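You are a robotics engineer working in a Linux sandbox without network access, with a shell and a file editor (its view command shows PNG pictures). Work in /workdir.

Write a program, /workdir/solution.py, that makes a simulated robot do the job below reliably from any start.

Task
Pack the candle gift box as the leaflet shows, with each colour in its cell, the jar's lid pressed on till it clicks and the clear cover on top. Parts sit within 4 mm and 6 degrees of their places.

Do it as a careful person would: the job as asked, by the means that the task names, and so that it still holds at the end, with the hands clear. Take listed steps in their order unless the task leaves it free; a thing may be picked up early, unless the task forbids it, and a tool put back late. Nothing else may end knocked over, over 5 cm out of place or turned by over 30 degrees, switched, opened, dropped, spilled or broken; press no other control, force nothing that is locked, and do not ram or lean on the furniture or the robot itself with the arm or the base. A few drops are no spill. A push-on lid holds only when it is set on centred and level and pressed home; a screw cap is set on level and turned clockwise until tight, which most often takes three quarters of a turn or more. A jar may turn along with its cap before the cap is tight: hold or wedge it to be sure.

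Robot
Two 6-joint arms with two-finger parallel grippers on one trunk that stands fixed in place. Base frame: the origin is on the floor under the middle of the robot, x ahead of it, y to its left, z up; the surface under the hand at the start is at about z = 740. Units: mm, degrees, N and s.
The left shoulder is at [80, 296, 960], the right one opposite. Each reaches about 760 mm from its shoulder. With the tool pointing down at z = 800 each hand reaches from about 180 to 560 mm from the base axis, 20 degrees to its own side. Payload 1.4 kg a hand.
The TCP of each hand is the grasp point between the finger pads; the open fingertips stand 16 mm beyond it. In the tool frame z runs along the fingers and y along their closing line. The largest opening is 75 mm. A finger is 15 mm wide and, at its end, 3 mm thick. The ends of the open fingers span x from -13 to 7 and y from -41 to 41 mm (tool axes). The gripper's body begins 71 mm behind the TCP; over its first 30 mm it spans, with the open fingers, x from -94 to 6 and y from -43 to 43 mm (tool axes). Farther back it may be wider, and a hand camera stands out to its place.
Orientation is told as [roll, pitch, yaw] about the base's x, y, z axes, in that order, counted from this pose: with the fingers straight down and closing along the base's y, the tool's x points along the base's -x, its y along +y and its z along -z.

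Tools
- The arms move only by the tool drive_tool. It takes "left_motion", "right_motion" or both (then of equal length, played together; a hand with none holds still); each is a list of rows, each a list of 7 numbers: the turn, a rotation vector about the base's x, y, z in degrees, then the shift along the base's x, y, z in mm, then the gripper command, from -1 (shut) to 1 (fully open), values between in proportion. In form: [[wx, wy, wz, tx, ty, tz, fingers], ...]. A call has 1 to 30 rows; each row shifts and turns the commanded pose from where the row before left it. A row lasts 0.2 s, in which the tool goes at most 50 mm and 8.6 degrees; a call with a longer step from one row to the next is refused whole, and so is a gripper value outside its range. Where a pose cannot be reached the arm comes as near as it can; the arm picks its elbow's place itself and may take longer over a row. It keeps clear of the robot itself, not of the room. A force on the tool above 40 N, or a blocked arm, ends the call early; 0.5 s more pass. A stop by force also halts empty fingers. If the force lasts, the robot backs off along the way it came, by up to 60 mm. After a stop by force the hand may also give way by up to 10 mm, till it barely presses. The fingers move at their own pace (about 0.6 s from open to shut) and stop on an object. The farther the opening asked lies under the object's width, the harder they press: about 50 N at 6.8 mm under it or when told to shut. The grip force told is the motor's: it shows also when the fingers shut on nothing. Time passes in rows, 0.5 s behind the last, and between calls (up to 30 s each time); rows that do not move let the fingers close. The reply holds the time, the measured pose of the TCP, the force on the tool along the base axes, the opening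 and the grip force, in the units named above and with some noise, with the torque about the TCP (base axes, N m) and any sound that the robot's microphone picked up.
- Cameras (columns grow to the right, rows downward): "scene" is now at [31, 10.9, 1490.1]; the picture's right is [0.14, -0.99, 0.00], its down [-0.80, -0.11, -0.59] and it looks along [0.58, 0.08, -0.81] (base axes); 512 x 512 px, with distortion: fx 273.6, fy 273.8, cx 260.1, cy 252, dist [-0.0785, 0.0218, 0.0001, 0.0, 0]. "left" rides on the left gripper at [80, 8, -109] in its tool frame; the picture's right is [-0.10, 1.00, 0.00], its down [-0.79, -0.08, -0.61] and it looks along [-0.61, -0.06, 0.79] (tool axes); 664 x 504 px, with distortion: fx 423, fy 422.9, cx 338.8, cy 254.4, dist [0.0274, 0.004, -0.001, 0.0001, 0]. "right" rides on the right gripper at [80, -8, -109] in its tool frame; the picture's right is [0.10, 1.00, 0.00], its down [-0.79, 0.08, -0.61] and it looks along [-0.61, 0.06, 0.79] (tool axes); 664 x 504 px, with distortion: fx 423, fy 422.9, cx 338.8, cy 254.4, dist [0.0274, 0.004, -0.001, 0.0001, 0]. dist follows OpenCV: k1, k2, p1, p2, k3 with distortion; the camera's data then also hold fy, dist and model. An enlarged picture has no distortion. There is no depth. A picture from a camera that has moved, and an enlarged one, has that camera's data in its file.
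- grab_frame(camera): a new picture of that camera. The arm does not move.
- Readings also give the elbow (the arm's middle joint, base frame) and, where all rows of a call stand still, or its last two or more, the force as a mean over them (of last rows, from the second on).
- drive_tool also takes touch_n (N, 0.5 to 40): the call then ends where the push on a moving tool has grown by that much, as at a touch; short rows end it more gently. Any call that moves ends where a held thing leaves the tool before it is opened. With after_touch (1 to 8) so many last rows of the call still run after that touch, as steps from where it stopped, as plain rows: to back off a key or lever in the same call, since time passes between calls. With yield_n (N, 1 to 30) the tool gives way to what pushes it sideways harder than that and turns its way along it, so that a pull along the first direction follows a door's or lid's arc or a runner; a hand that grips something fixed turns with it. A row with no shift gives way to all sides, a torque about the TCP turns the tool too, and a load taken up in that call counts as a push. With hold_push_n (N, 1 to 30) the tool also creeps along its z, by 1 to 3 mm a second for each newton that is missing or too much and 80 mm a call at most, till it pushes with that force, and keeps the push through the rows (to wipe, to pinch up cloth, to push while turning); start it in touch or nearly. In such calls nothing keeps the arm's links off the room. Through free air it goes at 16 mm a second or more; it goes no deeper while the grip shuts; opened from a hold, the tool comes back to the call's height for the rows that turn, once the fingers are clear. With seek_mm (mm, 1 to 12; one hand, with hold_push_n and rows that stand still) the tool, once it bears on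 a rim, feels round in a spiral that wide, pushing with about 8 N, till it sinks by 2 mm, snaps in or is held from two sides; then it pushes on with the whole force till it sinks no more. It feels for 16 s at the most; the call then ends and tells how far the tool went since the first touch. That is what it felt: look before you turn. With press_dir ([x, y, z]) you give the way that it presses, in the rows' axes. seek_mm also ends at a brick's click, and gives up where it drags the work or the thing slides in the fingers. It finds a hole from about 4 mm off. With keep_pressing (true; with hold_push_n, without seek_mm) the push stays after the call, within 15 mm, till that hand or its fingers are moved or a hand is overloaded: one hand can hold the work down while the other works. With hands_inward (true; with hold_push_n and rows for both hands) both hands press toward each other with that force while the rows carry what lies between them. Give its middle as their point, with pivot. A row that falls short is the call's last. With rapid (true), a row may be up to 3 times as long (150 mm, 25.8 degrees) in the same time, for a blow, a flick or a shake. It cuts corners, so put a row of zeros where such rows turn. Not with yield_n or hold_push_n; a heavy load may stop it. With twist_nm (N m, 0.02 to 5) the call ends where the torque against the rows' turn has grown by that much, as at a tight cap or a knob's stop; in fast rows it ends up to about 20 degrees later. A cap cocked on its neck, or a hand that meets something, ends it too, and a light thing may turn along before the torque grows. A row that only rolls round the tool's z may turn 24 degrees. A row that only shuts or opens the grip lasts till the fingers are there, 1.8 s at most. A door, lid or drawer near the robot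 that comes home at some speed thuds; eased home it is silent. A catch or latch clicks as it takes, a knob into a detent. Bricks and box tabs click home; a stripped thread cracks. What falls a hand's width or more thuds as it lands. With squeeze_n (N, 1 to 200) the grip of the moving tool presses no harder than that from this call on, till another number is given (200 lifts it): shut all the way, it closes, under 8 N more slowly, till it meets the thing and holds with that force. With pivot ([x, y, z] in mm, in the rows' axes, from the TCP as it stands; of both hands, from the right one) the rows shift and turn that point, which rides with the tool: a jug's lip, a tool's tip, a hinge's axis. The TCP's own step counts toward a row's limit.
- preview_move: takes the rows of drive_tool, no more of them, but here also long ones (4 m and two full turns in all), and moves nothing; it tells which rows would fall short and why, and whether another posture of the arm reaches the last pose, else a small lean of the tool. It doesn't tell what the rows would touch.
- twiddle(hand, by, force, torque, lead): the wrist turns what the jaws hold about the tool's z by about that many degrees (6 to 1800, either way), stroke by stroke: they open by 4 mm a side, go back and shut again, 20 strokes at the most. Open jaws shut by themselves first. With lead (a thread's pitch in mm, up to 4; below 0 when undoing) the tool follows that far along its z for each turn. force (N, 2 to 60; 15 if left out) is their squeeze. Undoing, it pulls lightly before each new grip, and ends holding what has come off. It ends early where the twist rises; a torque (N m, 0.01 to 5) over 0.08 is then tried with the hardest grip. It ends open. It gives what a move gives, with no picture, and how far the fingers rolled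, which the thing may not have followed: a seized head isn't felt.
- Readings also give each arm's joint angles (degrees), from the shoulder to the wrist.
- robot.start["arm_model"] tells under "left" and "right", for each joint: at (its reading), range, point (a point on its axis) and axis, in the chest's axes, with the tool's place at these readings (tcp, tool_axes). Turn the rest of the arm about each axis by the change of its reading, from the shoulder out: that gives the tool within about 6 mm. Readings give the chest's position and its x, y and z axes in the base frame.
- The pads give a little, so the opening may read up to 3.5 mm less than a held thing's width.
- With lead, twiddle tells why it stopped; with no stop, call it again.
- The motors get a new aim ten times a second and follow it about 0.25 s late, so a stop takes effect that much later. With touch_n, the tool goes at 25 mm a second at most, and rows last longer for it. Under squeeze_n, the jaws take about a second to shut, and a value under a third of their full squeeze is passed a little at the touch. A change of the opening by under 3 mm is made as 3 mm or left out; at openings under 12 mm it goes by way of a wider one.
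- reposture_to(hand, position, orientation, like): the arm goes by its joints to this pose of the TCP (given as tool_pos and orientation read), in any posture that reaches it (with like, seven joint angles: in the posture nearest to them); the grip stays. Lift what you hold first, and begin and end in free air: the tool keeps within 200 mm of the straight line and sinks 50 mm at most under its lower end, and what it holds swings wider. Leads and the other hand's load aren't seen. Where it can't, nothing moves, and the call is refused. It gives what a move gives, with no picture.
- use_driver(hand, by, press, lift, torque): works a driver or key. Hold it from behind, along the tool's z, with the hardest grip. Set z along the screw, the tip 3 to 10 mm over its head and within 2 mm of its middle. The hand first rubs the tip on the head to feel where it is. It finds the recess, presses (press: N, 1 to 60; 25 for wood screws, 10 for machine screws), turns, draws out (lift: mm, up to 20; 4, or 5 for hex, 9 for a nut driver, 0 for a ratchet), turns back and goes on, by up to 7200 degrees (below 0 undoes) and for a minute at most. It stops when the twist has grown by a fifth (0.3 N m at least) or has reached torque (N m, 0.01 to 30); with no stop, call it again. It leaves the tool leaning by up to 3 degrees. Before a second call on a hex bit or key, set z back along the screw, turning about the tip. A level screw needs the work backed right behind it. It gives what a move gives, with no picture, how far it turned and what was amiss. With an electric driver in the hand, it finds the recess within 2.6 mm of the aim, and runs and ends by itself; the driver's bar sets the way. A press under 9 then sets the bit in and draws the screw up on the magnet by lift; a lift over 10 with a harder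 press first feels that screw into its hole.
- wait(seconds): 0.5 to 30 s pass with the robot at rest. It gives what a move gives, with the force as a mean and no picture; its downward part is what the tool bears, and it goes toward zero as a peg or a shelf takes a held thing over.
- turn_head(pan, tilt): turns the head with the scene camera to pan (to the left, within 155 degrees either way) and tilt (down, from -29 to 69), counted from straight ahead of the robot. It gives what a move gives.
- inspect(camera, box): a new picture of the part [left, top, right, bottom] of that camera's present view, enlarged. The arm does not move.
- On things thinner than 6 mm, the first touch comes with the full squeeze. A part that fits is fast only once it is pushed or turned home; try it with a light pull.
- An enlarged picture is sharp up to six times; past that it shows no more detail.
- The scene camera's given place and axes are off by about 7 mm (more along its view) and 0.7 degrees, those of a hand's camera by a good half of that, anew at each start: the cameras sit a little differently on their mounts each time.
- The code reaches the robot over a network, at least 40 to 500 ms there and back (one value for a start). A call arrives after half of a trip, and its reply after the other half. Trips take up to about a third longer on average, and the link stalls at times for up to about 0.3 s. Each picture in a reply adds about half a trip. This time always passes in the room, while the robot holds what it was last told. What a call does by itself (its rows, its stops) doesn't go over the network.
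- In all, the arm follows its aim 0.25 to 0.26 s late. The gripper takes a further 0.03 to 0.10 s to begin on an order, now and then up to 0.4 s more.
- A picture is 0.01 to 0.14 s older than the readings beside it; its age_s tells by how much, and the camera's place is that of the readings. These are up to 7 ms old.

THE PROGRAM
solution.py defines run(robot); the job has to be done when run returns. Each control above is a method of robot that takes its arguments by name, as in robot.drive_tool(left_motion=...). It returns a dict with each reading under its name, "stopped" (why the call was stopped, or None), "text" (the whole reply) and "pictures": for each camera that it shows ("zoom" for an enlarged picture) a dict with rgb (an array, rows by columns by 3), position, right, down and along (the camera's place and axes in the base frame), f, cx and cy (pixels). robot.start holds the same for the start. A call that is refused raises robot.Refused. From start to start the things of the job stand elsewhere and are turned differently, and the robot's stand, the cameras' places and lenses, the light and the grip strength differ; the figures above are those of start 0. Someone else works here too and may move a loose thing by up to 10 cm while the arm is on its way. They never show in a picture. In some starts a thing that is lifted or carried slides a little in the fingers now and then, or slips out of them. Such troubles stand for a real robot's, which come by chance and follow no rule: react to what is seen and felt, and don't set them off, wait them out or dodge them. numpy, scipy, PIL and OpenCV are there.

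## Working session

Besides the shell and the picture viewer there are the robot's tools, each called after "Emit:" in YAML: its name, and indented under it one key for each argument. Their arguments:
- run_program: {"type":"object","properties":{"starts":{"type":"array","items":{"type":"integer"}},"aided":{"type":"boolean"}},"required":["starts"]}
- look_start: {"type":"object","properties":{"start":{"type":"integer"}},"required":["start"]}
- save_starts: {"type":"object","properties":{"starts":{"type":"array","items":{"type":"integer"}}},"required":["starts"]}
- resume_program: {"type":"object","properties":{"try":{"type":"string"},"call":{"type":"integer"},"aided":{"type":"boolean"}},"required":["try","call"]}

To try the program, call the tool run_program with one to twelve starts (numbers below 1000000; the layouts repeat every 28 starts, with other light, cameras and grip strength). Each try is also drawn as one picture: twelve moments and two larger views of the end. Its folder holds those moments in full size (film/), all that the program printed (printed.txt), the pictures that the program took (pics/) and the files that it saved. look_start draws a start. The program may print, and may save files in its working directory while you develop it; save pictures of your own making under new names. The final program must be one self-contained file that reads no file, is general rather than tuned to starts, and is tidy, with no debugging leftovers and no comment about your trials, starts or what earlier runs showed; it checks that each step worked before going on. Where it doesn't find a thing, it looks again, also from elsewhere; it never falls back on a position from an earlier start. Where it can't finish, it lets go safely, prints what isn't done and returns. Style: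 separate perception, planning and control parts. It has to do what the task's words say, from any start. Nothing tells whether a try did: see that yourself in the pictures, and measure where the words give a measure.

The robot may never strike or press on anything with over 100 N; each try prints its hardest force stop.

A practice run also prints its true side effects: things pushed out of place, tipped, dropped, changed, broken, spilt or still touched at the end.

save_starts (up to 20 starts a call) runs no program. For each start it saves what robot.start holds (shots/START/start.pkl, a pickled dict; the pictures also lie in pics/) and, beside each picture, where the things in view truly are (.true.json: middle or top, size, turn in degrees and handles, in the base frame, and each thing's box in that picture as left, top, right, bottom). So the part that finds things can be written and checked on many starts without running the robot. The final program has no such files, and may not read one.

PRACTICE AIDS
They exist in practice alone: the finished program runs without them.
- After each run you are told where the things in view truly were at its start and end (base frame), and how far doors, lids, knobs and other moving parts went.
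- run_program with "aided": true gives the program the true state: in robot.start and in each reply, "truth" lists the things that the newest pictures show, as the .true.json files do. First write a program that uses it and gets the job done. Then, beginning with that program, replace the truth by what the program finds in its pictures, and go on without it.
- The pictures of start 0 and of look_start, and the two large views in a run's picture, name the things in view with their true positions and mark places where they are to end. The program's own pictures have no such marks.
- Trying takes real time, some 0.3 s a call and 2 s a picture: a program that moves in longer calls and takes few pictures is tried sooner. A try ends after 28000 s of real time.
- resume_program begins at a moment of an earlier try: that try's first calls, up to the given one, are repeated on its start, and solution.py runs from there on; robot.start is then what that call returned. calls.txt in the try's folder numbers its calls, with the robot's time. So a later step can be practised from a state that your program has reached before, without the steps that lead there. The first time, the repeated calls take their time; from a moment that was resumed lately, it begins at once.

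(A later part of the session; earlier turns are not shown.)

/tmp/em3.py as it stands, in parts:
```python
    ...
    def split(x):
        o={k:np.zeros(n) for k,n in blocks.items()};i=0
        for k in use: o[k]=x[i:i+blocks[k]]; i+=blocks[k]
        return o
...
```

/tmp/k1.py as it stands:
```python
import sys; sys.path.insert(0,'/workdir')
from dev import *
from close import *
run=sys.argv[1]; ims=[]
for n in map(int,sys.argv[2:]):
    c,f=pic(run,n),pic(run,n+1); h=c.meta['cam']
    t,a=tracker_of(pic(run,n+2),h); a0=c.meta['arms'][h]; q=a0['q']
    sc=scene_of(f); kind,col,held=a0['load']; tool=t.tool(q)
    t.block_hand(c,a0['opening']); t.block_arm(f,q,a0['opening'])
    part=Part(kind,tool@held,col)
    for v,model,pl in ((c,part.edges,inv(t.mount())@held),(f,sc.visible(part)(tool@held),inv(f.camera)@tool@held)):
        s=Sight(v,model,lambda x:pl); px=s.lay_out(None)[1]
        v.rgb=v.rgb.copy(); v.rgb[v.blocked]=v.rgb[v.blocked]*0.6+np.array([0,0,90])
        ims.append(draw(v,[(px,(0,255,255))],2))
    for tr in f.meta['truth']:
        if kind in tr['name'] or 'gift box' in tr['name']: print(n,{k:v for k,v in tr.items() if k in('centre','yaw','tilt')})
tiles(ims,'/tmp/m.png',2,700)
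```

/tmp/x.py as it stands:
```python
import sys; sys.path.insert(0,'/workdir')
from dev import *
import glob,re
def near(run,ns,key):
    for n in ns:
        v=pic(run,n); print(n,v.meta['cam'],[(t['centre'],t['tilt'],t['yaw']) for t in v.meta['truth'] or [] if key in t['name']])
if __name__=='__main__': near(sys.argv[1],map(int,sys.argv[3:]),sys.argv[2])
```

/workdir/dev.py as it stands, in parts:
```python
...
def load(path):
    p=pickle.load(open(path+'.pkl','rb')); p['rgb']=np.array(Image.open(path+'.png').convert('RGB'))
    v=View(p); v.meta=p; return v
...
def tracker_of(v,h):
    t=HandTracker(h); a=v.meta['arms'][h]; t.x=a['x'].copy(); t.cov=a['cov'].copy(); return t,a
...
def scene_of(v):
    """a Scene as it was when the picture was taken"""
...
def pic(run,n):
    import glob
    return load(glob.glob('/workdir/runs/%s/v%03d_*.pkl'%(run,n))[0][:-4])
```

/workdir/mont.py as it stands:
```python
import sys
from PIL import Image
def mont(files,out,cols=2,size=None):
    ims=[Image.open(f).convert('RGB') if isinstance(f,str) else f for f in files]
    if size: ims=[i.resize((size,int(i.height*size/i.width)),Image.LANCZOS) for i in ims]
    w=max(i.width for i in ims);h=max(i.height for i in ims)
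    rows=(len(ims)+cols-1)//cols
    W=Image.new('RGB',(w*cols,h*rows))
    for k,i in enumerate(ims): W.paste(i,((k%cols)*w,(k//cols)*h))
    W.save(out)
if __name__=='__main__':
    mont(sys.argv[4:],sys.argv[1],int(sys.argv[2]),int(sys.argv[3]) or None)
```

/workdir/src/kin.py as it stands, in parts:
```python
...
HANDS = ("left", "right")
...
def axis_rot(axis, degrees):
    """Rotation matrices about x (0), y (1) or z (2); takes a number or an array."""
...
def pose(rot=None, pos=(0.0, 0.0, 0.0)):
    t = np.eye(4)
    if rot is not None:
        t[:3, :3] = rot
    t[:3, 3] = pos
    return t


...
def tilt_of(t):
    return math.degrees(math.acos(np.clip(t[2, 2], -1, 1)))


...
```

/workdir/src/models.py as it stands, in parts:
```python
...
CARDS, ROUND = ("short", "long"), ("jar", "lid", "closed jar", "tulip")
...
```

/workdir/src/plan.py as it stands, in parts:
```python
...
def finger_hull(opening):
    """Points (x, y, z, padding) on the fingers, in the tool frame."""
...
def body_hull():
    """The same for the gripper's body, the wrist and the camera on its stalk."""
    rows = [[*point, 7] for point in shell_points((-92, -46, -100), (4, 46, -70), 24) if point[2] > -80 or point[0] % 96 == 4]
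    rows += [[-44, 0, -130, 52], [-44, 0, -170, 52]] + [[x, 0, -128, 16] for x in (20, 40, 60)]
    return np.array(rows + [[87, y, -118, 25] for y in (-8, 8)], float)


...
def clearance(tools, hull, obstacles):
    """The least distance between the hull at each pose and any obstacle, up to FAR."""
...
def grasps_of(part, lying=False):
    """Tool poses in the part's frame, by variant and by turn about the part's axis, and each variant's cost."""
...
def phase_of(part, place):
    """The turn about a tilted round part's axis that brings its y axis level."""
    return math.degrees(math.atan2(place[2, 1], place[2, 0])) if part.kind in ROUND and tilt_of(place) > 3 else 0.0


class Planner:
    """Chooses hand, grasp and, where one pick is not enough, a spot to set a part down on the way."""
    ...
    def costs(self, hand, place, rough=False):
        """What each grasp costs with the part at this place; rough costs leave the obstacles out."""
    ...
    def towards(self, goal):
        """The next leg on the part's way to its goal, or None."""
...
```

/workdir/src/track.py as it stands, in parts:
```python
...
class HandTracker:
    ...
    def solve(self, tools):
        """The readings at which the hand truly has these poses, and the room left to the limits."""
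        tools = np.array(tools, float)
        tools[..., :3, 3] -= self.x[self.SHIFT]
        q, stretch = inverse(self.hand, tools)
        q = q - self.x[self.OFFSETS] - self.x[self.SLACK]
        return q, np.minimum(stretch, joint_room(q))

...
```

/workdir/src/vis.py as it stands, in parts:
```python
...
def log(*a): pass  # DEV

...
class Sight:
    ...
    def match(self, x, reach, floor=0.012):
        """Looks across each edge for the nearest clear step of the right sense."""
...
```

```bash
cd /workdir; cat > /tmp/p2.py <<'E'
import sys,time; sys.path.insert(0,'/workdir')
from dev import *
from plan import *
v=pic('021_start19',300); sc=scene_of(v); tk={h:tracker_of(v,h)[0] for h in HANDS}
p=[p for p in sc.parts if p.kind=='tulip' and tilt_of(p.pose)>45][0]
print(p.pose, p.middle, sc.board[:3,3], sc.leaflet[:3,3])
for lying in (False,True):
    pl=Planner(sc,tk,p); pl.grasps,pl.extra=grasps_of(p,lying)
    st=p.pose@pose(axis_rot(2,phase_of(p,p.pose)))
    tools=st@pl.grasps
    q,room=tk['right'].solve(tools)
    side=np.degrees(np.arcsin(np.abs(tools[...,2,1])))
    ok=(tools[...,2,2]<-0.2)&(side<25)
    r=pl.costs('right',st,True); f=pl.costs('right',st)
    for i in np.argsort(-np.where(ok,room,-99).ravel())[:7]:
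        i=np.unravel_index(i,room.shape); T=tools[i]
        print(lying,i[0],i[1],'room %.1f'%room[i],T[:3,2],q[i],'%.0f %.0f'%(r[i],f[i]),clearance(T,finger_hull(55),pl.obstacles),clearance(T,body_hull(),pl.obstacles))
E
python3 /tmp/p2.py; sed -n 60,162p src/kin.py
```

```text
[[  -0.09    0.18   -0.98  679.94]
 [  -0.04   -0.98   -0.18 -143.02]
 [  -1.      0.02    0.09  758.82]
 [   0.      0.      0.      1.  ]] [ 653.5  -147.89  761.32] [552.08  82.09 749.  ] [761.01 -14.88 740.84]
False 3 0 room 62.7 [ 0.8   0.15 -0.58] [ 16.76  55.32  92.9  -22.96  95.57   8.3 ] 4 10054 [-3.49] [-18.88]
False 3 35 room 62.7 [ 0.79  0.23 -0.57] [ 14.36  55.34  93.63 -24.37  88.64  15.57] 9 10059 [-4.39] [-19.93]
False 3 1 room 62.1 [ 0.82  0.06 -0.57] [ 19.15  55.95  91.99 -22.49 102.5    1.04] 9 10059 [-4.39] [-19.93]
False 3 34 room 61.3 [ 0.77  0.32 -0.55] [ 12.02  56.04  94.15 -26.72  81.87  23.03] 14 10064 [-5.74] [-20.28]
False 2 35 room 60.8 [ 0.67  0.24 -0.7 ] [13.81 57.2  81.8  -4.52 86.43 14.67] 12 10050 [-4.39] [4.5]
False 3 2 room 60.8 [ 0.84 -0.02 -0.55] [ 21.44  57.21  90.93 -23.02 109.32  -6.42] 15 10065 [-5.74] [-20.28]
False 2 0 room 60.7 [ 0.69  0.13 -0.71] [16.46 57.34 80.75 -2.84 94.68  8.88] 7 10043 [-4.15] [5.93]
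True 20 34 room -20.6 [ 0.28  0.37 -0.89] [ 9.7  85.36 13.83 59.86 72.25 12.52] 10041 10041 [-4.09] [40.]
True 20 35 room -22.7 [ 0.3   0.22 -0.93] [12.64 84.51 13.83 61.16 82.28 10.87] 10036 10036 [-0.4] [40.]
True 20 0 room -25.9 [ 0.33  0.06 -0.94] [15.66 84.22 13.83 62.12 92.33  9.43] 10030 10030 [4.74] [40.]
True 20 1 room -30.0 [ 0.36 -0.09 -0.93] [ 18.66  84.49  13.83  62.8  102.36   8.13] 10036 10036 [-0.4] [40.]
True 21 34 room -30.5 [ 0.28  0.37 -0.89] [ 9.72 85.53 13.83 59.68 72.25 12.54] 10046 10046 [-4.32] [33.78]
True 21 35 room -32.6 [ 0.3   0.22 -0.93] [12.61 84.69 13.83 60.99 82.27 10.84] 10041 10041 [-1.32] [40.]
True 20 2 room -35.0 [ 0.39 -0.24 -0.89] [ 21.53  85.32  13.83  63.23 112.31   6.88] 10041 10041 [-4.09] [40.]
    """The pose turned about its own origin and shifted, both in the outer axes."""
    return pose(exp_rot(six[:3]) @ t[:3, :3], t[:3, 3] + six[3:6])


def gap(target, now):
    """Turn (degrees) and shift (mm) that lead from one pose to another."""
    return np.r_[log_rot(target[:3, :3] @ now[:3, :3].T), target[:3, 3] - now[:3, 3]]


def unit(v):
    v = np.asarray(v, float)
    return v / max(np.linalg.norm(v), 1e-9)


def norm(v):
    return float(np.linalg.norm(v))


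def wrap(degrees, period=360.0):
    return (degrees + period / 2) % period - period / 2


def yaw_of(t):
    return math.degrees(math.atan2(t[1, 0], t[0, 0]))


def tilt_of(t):
    return math.degrees(math.acos(np.clip(t[2, 2], -1, 1)))


def told_pose(position, orientation):
    return pose(Rotation.from_euler("xyz", orientation, degrees=True).as_matrix() @ TOOL_DOWN, position)


def tool_rot(yaw, lean=0.0, side=0.0):
    """Fingers down, turned by yaw, leaning away from the camera and to the side."""
    return axis_rot(2, yaw) @ axis_rot(0, side) @ axis_rot(1, -np.asarray(lean, float)) @ TOOL_DOWN


# ---------------------------------------------------------------- arm kinematics

SHOULDER_OFFSET, UPPER_ARM, FOREARM, FOREARM_BEND, WRIST_LINK = 20.0, 264.0, 252.25, 13.76, 74.0
TCP_FROM_WRIST = np.array([44.0, 0.0, 166.3])
JOINT_LOW = np.array([-148.0, -88.0, 18.0, -88.0, 2.0, -118.0])
JOINT_HIGH = np.array([173.0, 118.0, 175.0, 88.0, 178.0, 118.0])


def arm_root(hand):
    return np.array([60.0, 300.0 * SIDE[hand], 960.0])


def arm_chain(hand, q):
    """Tool poses and the shoulder, elbow and two wrist points for rows of joint angles."""
    q = np.asarray(q, float)
    s = SIDE[hand]
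    swing = axis_rot(2, -s * q[..., 0])
    shoulder = arm_root(hand) + SHOULDER_OFFSET * swing[..., :, 0]
    elbow = shoulder + UPPER_ARM * (swing @ axis_rot(1, q[..., 1]))[..., :, 2]
    wrist = elbow + FOREARM * (swing @ axis_rot(1, q[..., 1] + q[..., 2] - FOREARM_BEND))[..., :, 2]
    link = swing @ axis_rot(1, q[..., 1] + q[..., 2] + q[..., 3])
    centre = wrist + WRIST_LINK * link[..., :, 2]
    rot = link @ axis_rot(0, -s * (q[..., 4] - 90.0)) @ axis_rot(2, -s * q[..., 5])
    t = np.zeros(q.shape[:-1] + (4, 4))
    t[..., :3, :3] = rot
    t[..., :3, 3] = centre + rot @ TCP_FROM_WRIST
    t[..., 3, 3] = 1.0
    return t, np.stack([shoulder, elbow, wrist, centre], -2)


def forward(hand, q):
    return arm_chain(hand, q)[0]


def inverse(hand, t):
    """Joint angles for tool poses, and the room left to the arm's full stretch (below 0: too far)."""
    s = SIDE[hand]
    rot = t[..., :3, :3]
    centre = t[..., :3, 3] - rot @ TCP_FROM_WRIST - arm_root(hand)
    azimuth = np.degrees(np.arctan2(centre[..., 1], centre[..., 0]))
    local = axis_rot(2, -azimuth) @ rot
    swing = -np.degrees(np.arcsin(np.clip(local[..., 1, 2], -1, 1)))
    pitch = np.degrees(np.arctan2(local[..., 0, 2], local[..., 2, 2])) % 360.0
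    rest = axis_rot(0, -swing) @ axis_rot(1, -pitch) @ local
    roll = np.degrees(np.arctan2(rest[..., 1, 0], rest[..., 0, 0]))
    out = np.hypot(centre[..., 0], centre[..., 1]) - SHOULDER_OFFSET - WRIST_LINK * np.sin(np.radians(pitch))
    up = centre[..., 2] - WRIST_LINK * np.cos(np.radians(pitch))
    span = np.hypot(out, up)
    bend = np.arccos(np.clip((span ** 2 - UPPER_ARM ** 2 - FOREARM ** 2) / (2 * UPPER_ARM * FOREARM), -1, 1))
    lift = np.degrees(np.arctan2(out, up) - np.arctan2(FOREARM * np.sin(bend), UPPER_ARM + FOREARM * np.cos(bend)))
    elbow = np.degrees(bend) + FOREARM_BEND
    q = np.stack([-s * azimuth, lift, elbow, pitch - lift - elbow, 90.0 - s * swing, -s * roll], -1)
    return q, UPPER_ARM + FOREARM - span


def joint_room(q):
    """Degrees left to the nearest joint limit."""
    return np.minimum(q - JOINT_LOW, JOINT_HIGH - q).min(-1)


def pose_slopes(locate, q):
    """How the pose locate(q) turns and shifts for a degree of each joint (6 by 6)."""
    poses = locate(q + 0.05 * np.vstack([np.zeros(6), np.eye(6)]))
    return np.stack([gap(t, poses[0]) for t in poses[1:]], 1) / 0.05
```

```bash
cd /workdir; ls runs/021_start19 | grep survey.pkl | sed -n 46,54p | tr '\n' ' '; sed -i 's/021_start19.,300/021_start19'"'"',int(sys.argv[1])/' /tmp/p2.py; python3 /tmp/p2.py 160 | head -12; grep "blue tulip \[" runs/021_start19/log.txt | tail -22 | cut -c1-100 | awk 'NR%3==1'
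```

```text
v134_sz_survey.pkl v135_sz_survey.pkl v136_sz_survey.pkl v141_sz_survey.pkl v142_sz_survey.pkl v143_sz_survey.pkl v148_sz_survey.pkl v149_sz_survey.pkl v150_sz_survey.pkl [[  -0.09    0.18   -0.98  676.33]
 [  -0.04   -0.98   -0.18 -142.04]
 [  -1.      0.02    0.09  763.31]
 [   0.      0.      0.      1.  ]] [ 649.89 -146.96  765.76] [552.08  82.09 749.  ] [761.01 -14.88 740.84]
False 3 0 room 63.9 [ 0.8   0.15 -0.58] [ 16.97  54.13  94.21 -23.17  95.65   8.36] 4 10054 [-1.09] [-14.71]
False 3 35 room 63.4 [ 0.79  0.23 -0.57] [ 14.55  54.15  94.95 -24.59  88.72  15.62] 9 10059 [-3.46] [-15.76]
False 3 1 room 63.2 [ 0.82  0.06 -0.57] [ 19.37  54.76  93.3  -22.7  102.61   1.1 ] 9 10059 [-3.46] [-15.76]
False 2 35 room 62.0 [ 0.67  0.24 -0.7 ] [13.99 55.96 83.22 -4.8  86.49 14.72] 12 10044 [-4.29] [8.68]
False 3 2 room 62.0 [ 0.84 -0.02 -0.55] [ 21.68  56.02  92.25 -23.22 109.44  -6.36] 15 10065 [-3.94] [-16.1]
False 2 0 room 61.9 [ 0.69  0.13 -0.71] [16.66 56.1  82.17 -3.1  94.75  8.94] 7 10038 [-3.15] [10.11]
False 2 34 room 61.5 [ 0.66  0.35 -0.67] [11.38 56.51 84.08 -7.4  78.35 20.77] 17 10051 [-4.35] [7.21]
True 20 34 room -17.3 [ 0.28  0.37 -0.89] [ 9.85 84.87 13.83 60.25 72.26 12.56] 10041 10041 [-0.69] [40.]
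      blue tulip [ -41.97 -222.9     0.  ] tilt 0.1 yaw 5.9 share 0.71
      blue tulip [-137.97 -199.26   -0.01] tilt 0.0 yaw -23.5 share 0.71
      blue tulip [ 0.98 58.15  5.  ] tilt 0.0 yaw -30.0 share 0.76
```

```bash
cd /workdir; cat > /tmp/p2.py <<'E'
import sys,time; sys.path.insert(0,'/workdir')
from dev import *
from plan import *
v=pic('021_start19',int(sys.argv[1])); sc=scene_of(v); tk={h:tracker_of(v,h)[0] for h in HANDS}
p=[p for p in sc.parts if p.kind=='tulip' and tilt_of(p.pose)>45][0]
print(p.middle)
pl=Planner(sc,tk,p)
st=p.pose@pose(axis_rot(2,phase_of(p,p.pose)))
tools=st@pl.grasps
q,room=tk['right'].solve(tools)
r=pl.costs('right',st,True); f=pl.costs('right',st)
for k in range(4):
    i=k,0; T=tools[i]
    print(i,'room %.1f'%room[i],T[:3,2],T[:3,3],q[i],'%.0f %.0f'%(r[i],f[i]),clearance(T,finger_hull(55),pl.obstacles),clearance(T,body_hull(),pl.obstacles))
print(pl.towards(sc.box))
E
python3 /tmp/p2.py 125;python3 /tmp/p2.py 160
```

```text
[ 648.45 -146.66  767.52]
(0, 0) room 37.2 [ 0.49  0.09 -0.87] [ 619.16 -152.01  764.08] [16.35 64.36 57.46 28.32 93.56  9.82] 13 10038 [-1.86] [40.]
(1, 0) room 51.7 [ 0.59  0.11 -0.8 ] [ 623.84 -151.15  763.73] [16.52 59.74 69.68 13.75 94.25  9.57] 10 10035 [-1.81] [32.12]
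(2, 0) room 62.3 [ 0.69  0.13 -0.71] [ 623.39 -151.24  763.4 ] [16.78 55.7  82.57 -3.08 95.05  9.22] 7 10036 [-1.4] [11.84]
(3, 0) room 64.2 [ 0.8   0.15 -0.58] [ 622.53 -151.39  764.08] [ 17.11  53.77  94.55 -23.12  96.01   8.6 ] 4 10049 [0.66] [-12.97]
None
[ 649.89 -146.96  765.76]
(0, 0) room 35.8 [ 0.49  0.09 -0.87] [ 620.62 -152.4   762.33] [16.26 64.89 56.78 28.45 93.36  9.51] 13 10038 [-3.61] [40.]
(1, 0) room 51.2 [ 0.59  0.11 -0.8 ] [ 625.29 -151.53  761.98] [16.42 60.19 69.17 13.78 94.    9.27] 10 10035 [-3.57] [30.38]
(2, 0) room 61.9 [ 0.69  0.13 -0.71] [ 624.84 -151.62  761.64] [16.66 56.1  82.17 -3.1  94.75  8.94] 7 10038 [-3.15] [10.11]
(3, 0) room 63.9 [ 0.8   0.15 -0.58] [ 623.98 -151.78  762.33] [ 16.97  54.13  94.21 -23.17  95.65   8.36] 4 10054 [-1.09] [-14.71]
None
```

```bash
cd /workdir; grep -H -B1 "not where it was" runs/0{13,14,15,16,17,18,19,20,21}*/log.txt 2>/dev/null | grep -E "sight" | awk '{ if ($(NF-9)+0<0.15 || 1) print }' | sed 's/runs\///; s/\/log.txt//' | cut -c1-100 | awk '{k=$1; c[k]++; if(c[k]<3) print}'; grep -H "slipped out" runs/0*/log.txt | sed 's/runs\///; s/\/log.txt//' | sort | uniq -c | cut -c1-90; ls runs/021_start1 | grep -v "^v"; cat runs/021_start1/printed.txt | head
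```

```text
019_start0-   sight v067 jar score 7 share 0.04 surprise 4.3 [ 0.02 -0.02  0.01 -7.32 -6.78 -1.04]
019_start5-   sight v086 lid score 41 share 0.19 surprise 0.1 [ 0.24 -0.98  0.02 -0.95  0.93 -0.37]
020_start0-   sight v067 jar score 0 share 0.00 surprise 0.0 [0. 0. 0. 0. 0. 0.]
020_start1-   sight v067 jar score 10 share 0.06 surprise 5.2 [-0.02 -0.03 -0.02 -6.54  9.39  0.18]
021_start1-   sight v089 orange tulip score 4 share 0.03 surprise 0.7 [ 0.04 -0.02  0.05 -2.1  -3.31
021_start11-   sight v103 green tulip score 4 share 0.03 surprise 0.3 [-0.01  0.   -2.69 -1.28  1.49
021_start11-   sight v154 green tulip score 35 share 0.32 surprise 1.9 [ 2.48 -1.23  3.07 -6.24 -1.6
021_start12-   sight v175 cover score 11 share 0.94 surprise 0.7 [ 0.13  0.37  0.29 -1.04  1.94 -1.7
021_start12-   sight v179 cover score 9 share 0.87 surprise 0.7 [ 0.15  0.38  0.26 -1.28  1.86 -1.8 
021_start16-   sight v116 blue tulip score 44 share 0.31 surprise 0.6 [ 0.07 -0.02  0.45 -0.84  1.29
021_start16-   sight v120 blue tulip score 44 share 0.31 surprise 0.2 [-0.02  0.05  0.14 -0.56  1.48
021_start19-   sight v121 blue tulip score 5 share 0.03 surprise 0.9 [-0.   -0.    1.43  3.85  0.57 
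021_start2-   sight v089 orange tulip score 46 share 0.33 surprise 6.7 [ 0.03 -0.04 -0.39  0.1  -6.7
021_start2-   sight v093 orange tulip score 40 share 0.28 surprise 6.7 [-0.12  0.04  3.11  0.76 -5.3
      1 021_start11:TROUBLE the blue tulip slipped out
      1 021_start12:TROUBLE the green tulip slipped out
      1 021_start12:TROUBLE the pink tulip slipped out
      1 021_start19:TROUBLE the pink tulip slipped out
      1 021_start1:TROUBLE the cover slipped out
      1 021_start1:TROUBLE the green tulip slipped out
      1 021_start1:TROUBLE the orange tulip slipped out
      1 021_start2:TROUBLE the orange tulip slipped out
calls.txt
film
film.png
log.txt
pics
plays.pkl
printed.txt
solution.py
The gift box is packed.
```

```bash
cd /workdir; n=$(grep -n "^LEG 777" runs/021_start11/log.txt | cut -d: -f1); sed -n "$n,+50p" runs/021_start11/log.txt | sed -n 30,44p | cut -c1-150; python3 - <<'E'
import sys; sys.path.insert(0,'/workdir')
from dev import *
for n in (207,209):
    v=pic('021_start11',n); a=v.meta['arms']['left']; print(a['q'],a['aim'],a['x'][:9])
E
grep -h "settle 8" runs/021*/log.txt | wc -l;  grep -h "  settle" runs/021*/log.txt | wc -l; grep -H "settle 8" runs/021*/log.txt | sed 's/runs.021_//;s/.log.txt//' | awk '{gsub(/[][]/," "); if (($7^2+$8^2+$9^2)>9) print}' | cut -c1-90
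```

```text
      settle 8 [ 0.35  0.8  -0.76  5.33 -1.8   7.66]
        step [ 0.    0.    0.   -0.84 -0.16  0.  ] [ 0.01 -0.11  0.53 -1.36 -0.12  0.03] [-0.07 -0.16 -0.07  2.45 -0.87  0.25]
      settle 1 [ 0.21  0.45 -0.17  0.13  0.3   1.57]
   box v210 score 270 share 0.66 [0.01 1.44 0.  ]
   learn v209 False blur 4.8 score 67 share 0.27 surprise 1.7 [ 0.15  0.19  0.07 -0.26  0.77 -1.5 ]
   load v209 v210 score 177 share 0.53 surprise 1.6 [ 0.22 -0.01 -0.24  1.96  0.13 -0.86]
        step [ 0.04  0.    0.   -0.37 -0.24  0.  ] [ 0.12 -0.1   1.3  -0.97 -0.07  0.  ] [ 0.18  0.13 -0.36  2.19 -2.57  0.79]
        step [ 0.09  0.41 -2.41  1.56  0.22  0.  ] [ 0.09  0.13 -0.74  0.98  0.04  0.  ] [ 0.17 -0.08 -0.09  5.62 -1.52  2.47]
        step [ 0.   -0.56  0.   -0.72  0.17  0.  ] [-0.05 -0.45  0.25 -0.64  0.38 -0.06] [ 0.06 -0.36  0.07  8.09 -1.23  1.83]
        step [-0.13  0.    0.   -0.36 -0.58  0.  ] [-0.04 -0.09  1.02 -0.81 -0.84  0.07] [-0.04  0.43 -0.13  2.14 -2.52  0.98]
        step [ 0.08  0.69 -2.7   1.85  0.63  0.  ] [ 0.11  0.26 -1.45  1.75  0.53  0.02] [0.58 0.09 0.1  5.59 1.15 1.86]
        step [-0.18  0.    0.   -0.95 -0.23  0.  ] [-0.09 -0.2   1.19 -1.92 -0.1   0.  ] [ 0.03 -0.25  0.03  7.89 -1.3   0.85]
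        step [ 0.06  0.65 -2.48  2.05  0.21  0.  ] [ 0.1   0.18 -1.09  1.67  0.05 -0.03] [ 0.33  0.47 -0.11  1.77 -0.08  1.77]
        step [-0.21  0.    0.   -0.79 -0.22  0.  ] [-0.11 -0.19  1.53 -1.49 -0.14  0.01] [ 0.11 -0.1   0.12  6.81 -0.5   0.87]
      settle 8 [ 0.3  -0.02 -0.03  4.6  -0.8   7.47]
[ 16.52  53.82  48.59  66.38  48.56 -62.87] [ 16.43  53.64  47.14  66.78  47.9  -63.42] [-0.22  0.31 -0.18 -2.39 -0.48 -5.34 -6.64 -1.77  3.15]
[ 16.55  53.64  52.91  60.94  48.23 -62.69] [ 16.52  53.78  52.11  61.57  47.91 -62.69] [-0.22  0.31 -0.18 -2.39 -0.48 -5.34 -6.64 -1.77  3.15]
25
1162
start11:      settle 8  -0.87  1.31  0.43  1.42  1.27  2.55 
start11:      settle 8   0.35  0.8  -0.76  5.33 -1.8   7.66 
start11:      settle 8   0.3  -0.02 -0.03  4.6  -0.8   7.47 
start11:      settle 8   0.28 -0.73 -0.27  4.59 -1.53  6.03 
start11:      settle 8  -0.14 -0.19 -0.06  3.99 -1.37  4.49 
start19:      settle 8  -0.53  0.98  0.05  1.85  1.28  4.75 
start19:      settle 8  -0.4   0.4  -0.03  4.77  3.    6.53 
start19:      settle 8  -0.57  0.87 -0.09  1.09 -0.04  2.83 
start4:      settle 8    0.82  -0.44   0.21  -3.11  -0.71 -13.24 
start7:      settle 8    0.83   2.45   0.01 -13.03   5.85 -12.87 
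start7:      settle 8   0.25  0.9  -0.32 -6.42  0.93 -6.89 
```

```bash
cd /workdir; cat > /tmp/m1.py <<'E'
import sys,pickle,glob; sys.path.insert(0,'/workdir')
from dev import *
import collections
res=collections.defaultdict(list)
for f in sorted(glob.glob('runs/021_start*/plays.pkl')):
    P=pickle.load(open(f,'rb')); last={}
    for p in P:
        h=p['hand']; k=p['tag'].split('_')[0]
        if p['tag'].endswith('_pick') and p['w']>10 and (k not in('tulip','jar','lid') or p['w']>52) and (k!='cover' or p['w']>30): last[h]=[k,p['lead'][0],None]
        if p['tag'].endswith('_place') and h in last:
            holding = p['w']<dict(tulip=46,jar=48,lid=48,cover=22,short=4,long=4)[k]
            if holding: last[h][2]=p['lead'][0]
            elif last[h][2] is not None: res[k].append(last[h][2]-last[h][1]); del last[h]
    print(f[5:16],{h:[p['lead'][[0,8,9,10]] for p in P if p['hand']==h][-1] for h in ('left','right')})
for k,v in res.items(): print(k,len(v),np.mean(v).round(3),np.std(v).round(3))
P=pickle.load(open('runs/021_start11/plays.pkl','rb'))
for p in P:
    if p['n']==211 and p['tag']=='cover_place': print(len(p['aims']),p['q0'][1:4],p['aims'][-2][1:4]-p['q0'][1:4],p['aims'][-1][1:4]-p['q'][1:4],p['q'][1:4]-p['q0'][1:4],p['lead'][[0,3,9]],p['F'])
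E
python3 /tmp/m1.py
```

```text
021_start0/ {'left': array([0.07, 1.29, 0.82, 0.68]), 'right': array([0.03, 1.26, 0.82, 0.65])}
021_start1/ {'left': array([0.07, 1.32, 0.71, 0.64]), 'right': array([0.01, 0.89, 0.72, 0.74])}
021_start11 {'left': array([0.02, 1.56, 1.09, 0.74]), 'right': array([0.05, 1.24, 0.76, 0.78])}
021_start12 {'left': array([0.04, 1.13, 0.73, 0.8 ]), 'right': array([-0.  ,  1.  ,  0.77,  0.74])}
021_start16 {'left': array([0.05, 1.32, 0.67, 0.49]), 'right': array([0.02, 1.09, 0.69, 0.66])}
021_start19 {'left': array([-0.  ,  1.2 ,  0.81,  0.68]), 'right': array([0.06, 1.06, 0.69, 0.66])}
021_start2/ {'left': array([0.05, 1.29, 0.84, 0.64]), 'right': array([0.02, 1.1 , 0.63, 0.71])}
021_start4/ {'left': array([0.03, 1.28, 0.74, 0.67]), 'right': array([-0.01,  1.07,  0.73,  0.68])}
021_start6/ {'left': array([0.05, 1.27, 0.74, 0.79]), 'right': array([0.05, 1.16, 0.82, 0.67])}
021_start7/ {'left': array([0.01, 1.45, 0.75, 0.82]), 'right': array([0.01, 1.38, 0.63, 0.57])}
021_start8/ {'left': array([0.09, 1.34, 0.72, 0.73]), 'right': array([0.05, 1.1 , 0.7 , 0.81])}
021_start9/ {'left': array([0.06, 1.37, 0.69, 0.69]), 'right': array([0.  , 0.95, 0.7 , 0.72])}
short 24 0.022 0.012
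long 21 0.019 0.004
jar 12 0.104 0.022
lid 15 0.087 0.047
tulip 98 0.082 0.016
cover 20 0.075 0.015
2 [53.64 52.91 60.94] [ 0.02 -0.27 -1.67] [ 0.12 -1.58  0.72] [-0.1   1.3  -0.97] [ 0.05 -0.17  0.86] [ 4.2 -2.1  0.8]
5 [53.55 54.21 59.97] [ 1.85 -3.55  2.44] [ 0.3  -1.95  0.7 ] [ 0.13 -0.74  0.98] [ 0.05 -0.17  0.86] [-2.3 -0.1 -1.6]
2 [53.67 53.47 60.94] [-3.32 -0.31 -2.2 ] [-0.1  -0.56  0.06] [-0.45  0.25 -0.64] [ 0.06 -0.2   0.89] [ 5.3 -0.6  0.7]
2 [53.23 53.72 60.3 ] [ 0.02 -0.31 -1.44] [ 0.11 -1.33  0.59] [-0.09  1.02 -0.81] [ 0.06 -0.2   0.89] [ 5.  -1.1 -0.3]
5 [53.14 54.75 59.49] [ 2.13 -3.9   2.77] [ 0.45 -1.56  0.24] [ 0.26 -1.45  1.75] [ 0.06 -0.2   0.89] [-4.1  1.2 -2.2]
4 [53.41 53.3  61.24] [ 0.01 -0.34 -1.59] [ 0.22 -1.54  1.11] [-0.2   1.19 -1.92] [ 0.06 -0.22  0.92] [ 4.3 -0.5 -1. ]
5 [53.2  54.49 59.31] [ 2.09 -3.74  2.99] [ 0.49 -1.73  0.55] [ 0.18 -1.09  1.67] [ 0.06 -0.22  0.92] [-2.7  0.8 -2.1]
2 [53.38 53.4  60.98] [ 0.02 -0.37 -2.09] [ 0.21 -1.89  0.89] [-0.19  1.53 -1.49] [ 0.06 -0.25  0.94] [ 4.6 -0.3  0.7]
5 [53.19 54.93 59.49] [ 3.35 -3.04 -0.68] [ 0.54 -1.67  0.86] [ 1.39 -0.42 -0.77] [ 0.06 -0.25  0.94] [-1.2  0.1 -0.9]
8 [54.58 54.5  58.72] [ 2.46  1.54 -2.68] [ 1.01 -2.52  1.43] [ 0.03  3.12 -3.33] [ 0.06 -0.25  0.94] [-4.5 -0.2 -1.9]
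8 [54.61 57.62 55.39] [ 3.06 -1.66 -1.78] [ 0.71 -0.89  0.08] [ 0.92  0.17 -1.09] [ 0.06 -0.25  0.94] [ 3.9 -0.9 -0.4]
5 [55.54 57.79 54.31] [ 2.32 -1.41 -1.3 ] [ 0.89 -0.87 -0.06] [ 0.01  0.41 -0.47] [ 0.06 -0.25  0.94] [ 4.9 -0.7  1.9]
3 [55.55 58.2  53.84] [ 0.89 -0.87 -0.06] [ 0.87 -0.88  0.19] [ 0.02  0.01 -0.25] [ 0.06 -0.25  0.94] [ 1.9 -0.3  0.7]
8 [55.57 58.21 53.59] [-2.54 -6.7   7.87] [ 0.72 -1.88  0.85] [-1.84 -3.87  6.24] [-0.   -0.25  0.94] [ 4.  -1.   0.7]
26 [53.73 54.33 59.83] [-76.5   26.36   5.65] [ 0.72 -0.57 -0.38] [-76.22  25.99   4.8 ] [-0.   -0.25  0.94] [-1.4 -0.1 -2.1]
```

```bash
cd /workdir; cat > /tmp/m2.py <<'E'
import re,glob,sys
import numpy as np
ev={j:[] for j in range(6)}; tot=np.zeros(6); tries=[]
for f in sorted(glob.glob('runs/%s_start*/log.txt'%sys.argv[1])):
    last={}
    for l in open(f):
        if l.startswith('LEG'): last={}
        if l.startswith('      settle'): tries.append(int(l.split()[1]))
        m=re.match(r'        step \[(.*?)\] \[(.*?)\]',l)
        if m:
            s,a=(np.array(x.split(),float) for x in m.groups())
            for j in range(6):
                if s[j]==0:
                    tot[j]+=1
                    if abs(a[j])>0.5: ev[j].append((a[j],last.get(j,0))); last[j]=a[j]
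for j in range(6):
    e=np.array(ev[j]).reshape(-1,2); print(j,tot[j],len(e),'pos',(e[:,0]>0).sum(),'same',(e[:,0]*e[:,1]>0).sum(),'opp',(e[:,0]*e[:,1]<0).sum())
print(np.bincount(tries))
E
python3 /tmp/m2.py 021
```

```text
0 281.0 0 pos 0 same 0 opp 0
1 836.0 0 pos 0 same 0 opp 0
2 1299.0 90 pos 74 same 53 opp 2
3 245.0 3 pos 0 same 1 opp 0
4 590.0 0 pos 0 same 0 opp 0
5 1121.0 0 pos 0 same 0 opp 0
[526 338 130  94  18  16   6   9  25]
```

```bash
cd /workdir; sed -n 500,520p runs/021_start7/log.txt | cut -c1-130 | grep -v " step"; sed -i 's/tiles(ims,.*/tiles(ims,"\/tmp\/m.png",2,560)/' /tmp/k1.py; python3 /tmp/k1.py 021_start7 120
```

```text
TROUBLE the long divider does not go into its place
   rise [ 0.55  0.42 -0.19 -1.82  1.01 66.74]
   travel left lack -12.0 37
   box v116 score 436 share 0.79 [-0.88  5.81 -1.96]
SURVEY 13 box [565.74 -38.48] 0.25
      cover [ 18.87 364.38  -0.  ] tilt 0.0 yaw 1.8 share 0.84
      jar [-182.2  -120.3     0.01] tilt 0.1 yaw 0.0 share 0.88
      orange tulip [   9.18 -320.83    0.  ] tilt 0.1 yaw 14.5 share 0.62
      orange tulip [-218.95 -216.81   -9.  ] tilt 0.1 yaw 41.2 share 0.68
      green tulip [  -2.21 -402.15   -0.02] tilt 0.1 yaw 57.2 share 0.69
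      green tulip [-143.95 -203.91   -0.02] tilt 0.0 yaw 15.6 share 0.65
      blue tulip [-110.35 -284.79   -0.01] tilt 0.1 yaw 2.5 share 0.77
      blue tulip [-168.37   -1.25   -0.01] tilt 0.2 yaw 8.1 share 0.74
      pink tulip [-147.65 -362.93   -0.02] tilt 0.1 yaw -1.7 share 0.79
      pink tulip [ -41.8  -220.21   -0.  ] tilt 0.0 yaw -5.3 share 0.76
      lid [  82.81 -343.89    0.04] tilt 0.1 yaw -0.8 share 0.79
   travel left lack -6.7 43
   load v119 None score 16 share 0.72 surprise 2.5 [  0.02 -14.26   0.03  10.5    0.07   8.82]
   box v121 score 430 share 0.78 [ 0.02 -0.01 -0.1 ]
   learn v120 True blur 5.3 score 239 share 0.56 surprise 1.9 [-0.03 -0.11 -0.21  0.1  -0.54  0.53]
   load v120 v121 score 42 share 0.62 surprise 1.3 [-0.02  3.58 -0.02 -0.29 -0.07  2.48]
120 {'centre': [554.0, 134.0, 763.0], 'yaw': 8.0, 'tilt': 90}
120 {'centre': [543.0, 95.0, 781.0], 'yaw': 1.0, 'tilt': 170}
120 {'centre': [498.0, -10.0, 751.0], 'yaw': -90.0, 'tilt': 0}
```

View /tmp/m.png

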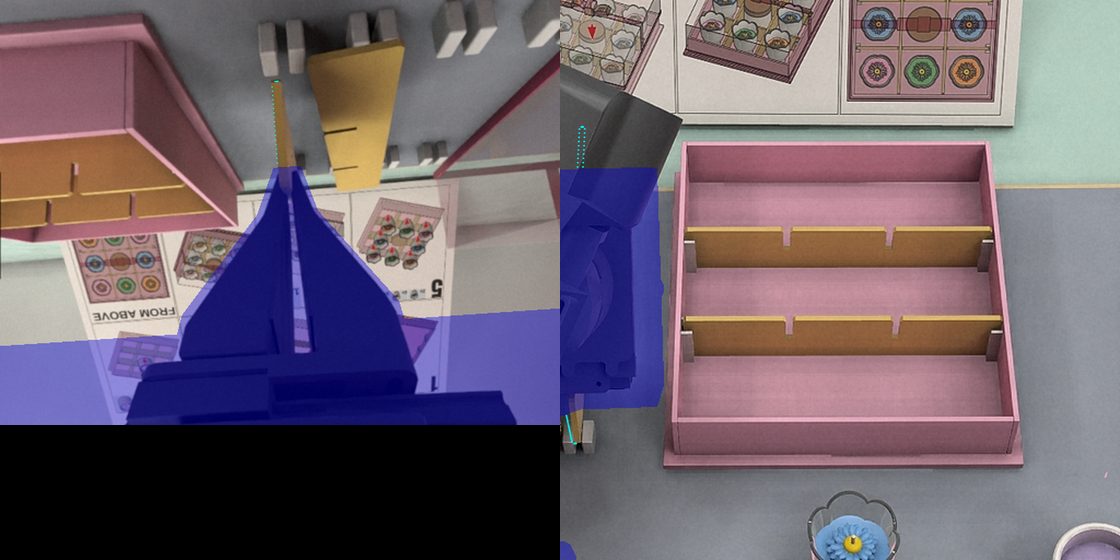

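```bash
cd /workdir; cat > /tmp/m3.py <<'E'
import re,glob,sys; sys.path.insert(0,'/workdir')
from dev import *
for f in sorted(glob.glob('runs/%s_start*/log.txt'%sys.argv[1])):
    run=f.split('/')[1]
    if run=='021_start7': continue
    for l in open(f):
        if l.startswith('LEG'): kind=[k for k in('short','long','jar','lid','tulip','cover') if k in l][0]
        m=re.match(r'   load v(\d+) (\S+) score (\d+) share (\S+) surprise (\S+) \[(.*?)\]',l)
        if m:
            x=np.array(m[6].split(),float)
            if (abs(x[1])>(2 if kind in CARDS else 6) or np.hypot(x[3],x[5])>(3 if kind in CARDS else 5)) or float(m[4])<.3: print(run[4:],kind,m[1],m[2],m[3],m[4],x[[1,3,5]])
E
python3 /tmp/m3.py 021
```

```text
start12 long 043 v044 21 0.43 [7.17 0.28 2.78]
start12 long 045 v046 35 0.45 [ 4.8  -0.63  0.37]
start12 long 049 v050 8 0.34 [ 2.13 -4.77 -2.58]
start12 long 058 v059 33 0.58 [-2.03  4.85  3.78]
start12 long 064 v065 49 0.30 [25.84 10.48  8.33]
start12 tulip 127 None 31 0.42 [-2.59  4.25 -4.43]
```

```bash
cd /workdir; sed -n '186,204p;236,285p' runs/021_start12/log.txt | grep -E "load|lower|ends|LEG|TROU|long" | cut -c1-110; python3 /tmp/x.py 021_start12 "long" 41 43 45 47 58 60 62 64 66 | cut -c1-120;  python3 /tmp/k1.py 021_start12 43 64 >/dev/null
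```

```text
   lower 38 0.0 [ 0.22  0.17 -0.01 -1.05  1.89 -3.49] [ 2.  -1.9 -0.2]
   lower 38 3.5 [ 0.51  0.46 -0.07 -2.21  1.98 -1.49] [ 1.3 -1.3  0.4]
   lower 37 0.0 [ 0.47  0.61 -0.26 -3.07  1.21 -2.81] [ 1.2 -1.3 -1. ]
   lower 19 0.0 [  0.41   1.64  -0.7   -6.65   0.23 -11.83] [-0.8  0.2  1.3]
   lower 19 11.8 [ 0.58  2.47 -0.6  -8.92  1.81 -9.92] [-2.7  3.4  3. ]
   lower 19 15.9 [  0.57   2.96  -0.81 -11.09   1.82  -8.55] [-5.4  4.6  3. ]
      long divider [  0.54 138.93  -0.24] tilt 0.4 yaw -4.1 share 0.92
   load v058 v059 score 33 share 0.58 surprise 1.9 [-0.01 -2.03  0.04  4.85  0.06  3.78]
   load v060 v061 score 21 share 0.49 surprise 0.7 [ 0.08 -0.63  0.1  -0.01 -0.05  0.01]
   lower 38 0.0 [-0.48 -0.16  0.1   1.07 -1.18  1.37] [-2.7  1.7 -0.5]
   lower 37 0.0 [ 0.02  0.18 -0.09 -1.67 -0.86  2.57] [ 3.  -3.5  0.6]
   lower 19 0.0 [ 0.36  1.22 -0.58 -3.44 -0.   -9.63] [-3.   2.1  0. ]
   lower 19 9.6 [ 0.13  0.81 -0.07 -2.38  0.98  2.23] [-2.6  2.9 -0.7]
   load v062 v063 score 16 share 0.37 surprise 0.1 [ 0.01  0.03 -0.01  0.26  0.   -0.02]
   ends -1 16.727531384342463
   lower 8 0.0 [ 0.18  0.46  0.01 -0.91  0.64 -5.93] [-3.1  1.3 -0.2]
   lower 8 5.9 [ 0.04  0.27 -0.01 -1.05  0.24  1.75] [-3.1  2.5  0.9]
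   lower -1.5 0.0 [ 0.09  0.2   0.02 -0.76  1.02 -3.29] [-1.4  2.   0. ]
41 left [([533.0, 129.0, 766.0], 180, 0.0), ([533.0, 96.0, 766.0], 180, 0.0)]
43 left [([526.0, -69.0, 814.0], 169, -2.0), ([533.0, 96.0, 766.0], 180, 0.0)]
45 left [([533.0, -60.0, 810.0], 177, 0.0), ([533.0, 96.0, 766.0], 180, 0.0)]
47 left [([533.0, -63.0, 818.0], 173, -1.0), ([533.0, 96.0, 766.0], 180, 0.0)]
58 left [([541.0, -73.0, 816.0], 176, 4.0), ([533.0, 96.0, 766.0], 180, 0.0)]
60 left [([543.0, -72.0, 818.0], 171, 4.0), ([533.0, 96.0, 766.0], 180, 0.0)]
62 left [([544.0, -73.0, 787.0], 178, 4.0), ([533.0, 96.0, 766.0], 180, 0.0)]
64 left [([545.0, -73.0, 773.0], 179, 4.0), ([533.0, 96.0, 766.0], 180, 0.0)]
66 scene [([545.0, -73.0, 771.0], 180, 4.0), ([533.0, 96.0, 766.0], 180, 0.0)]
```

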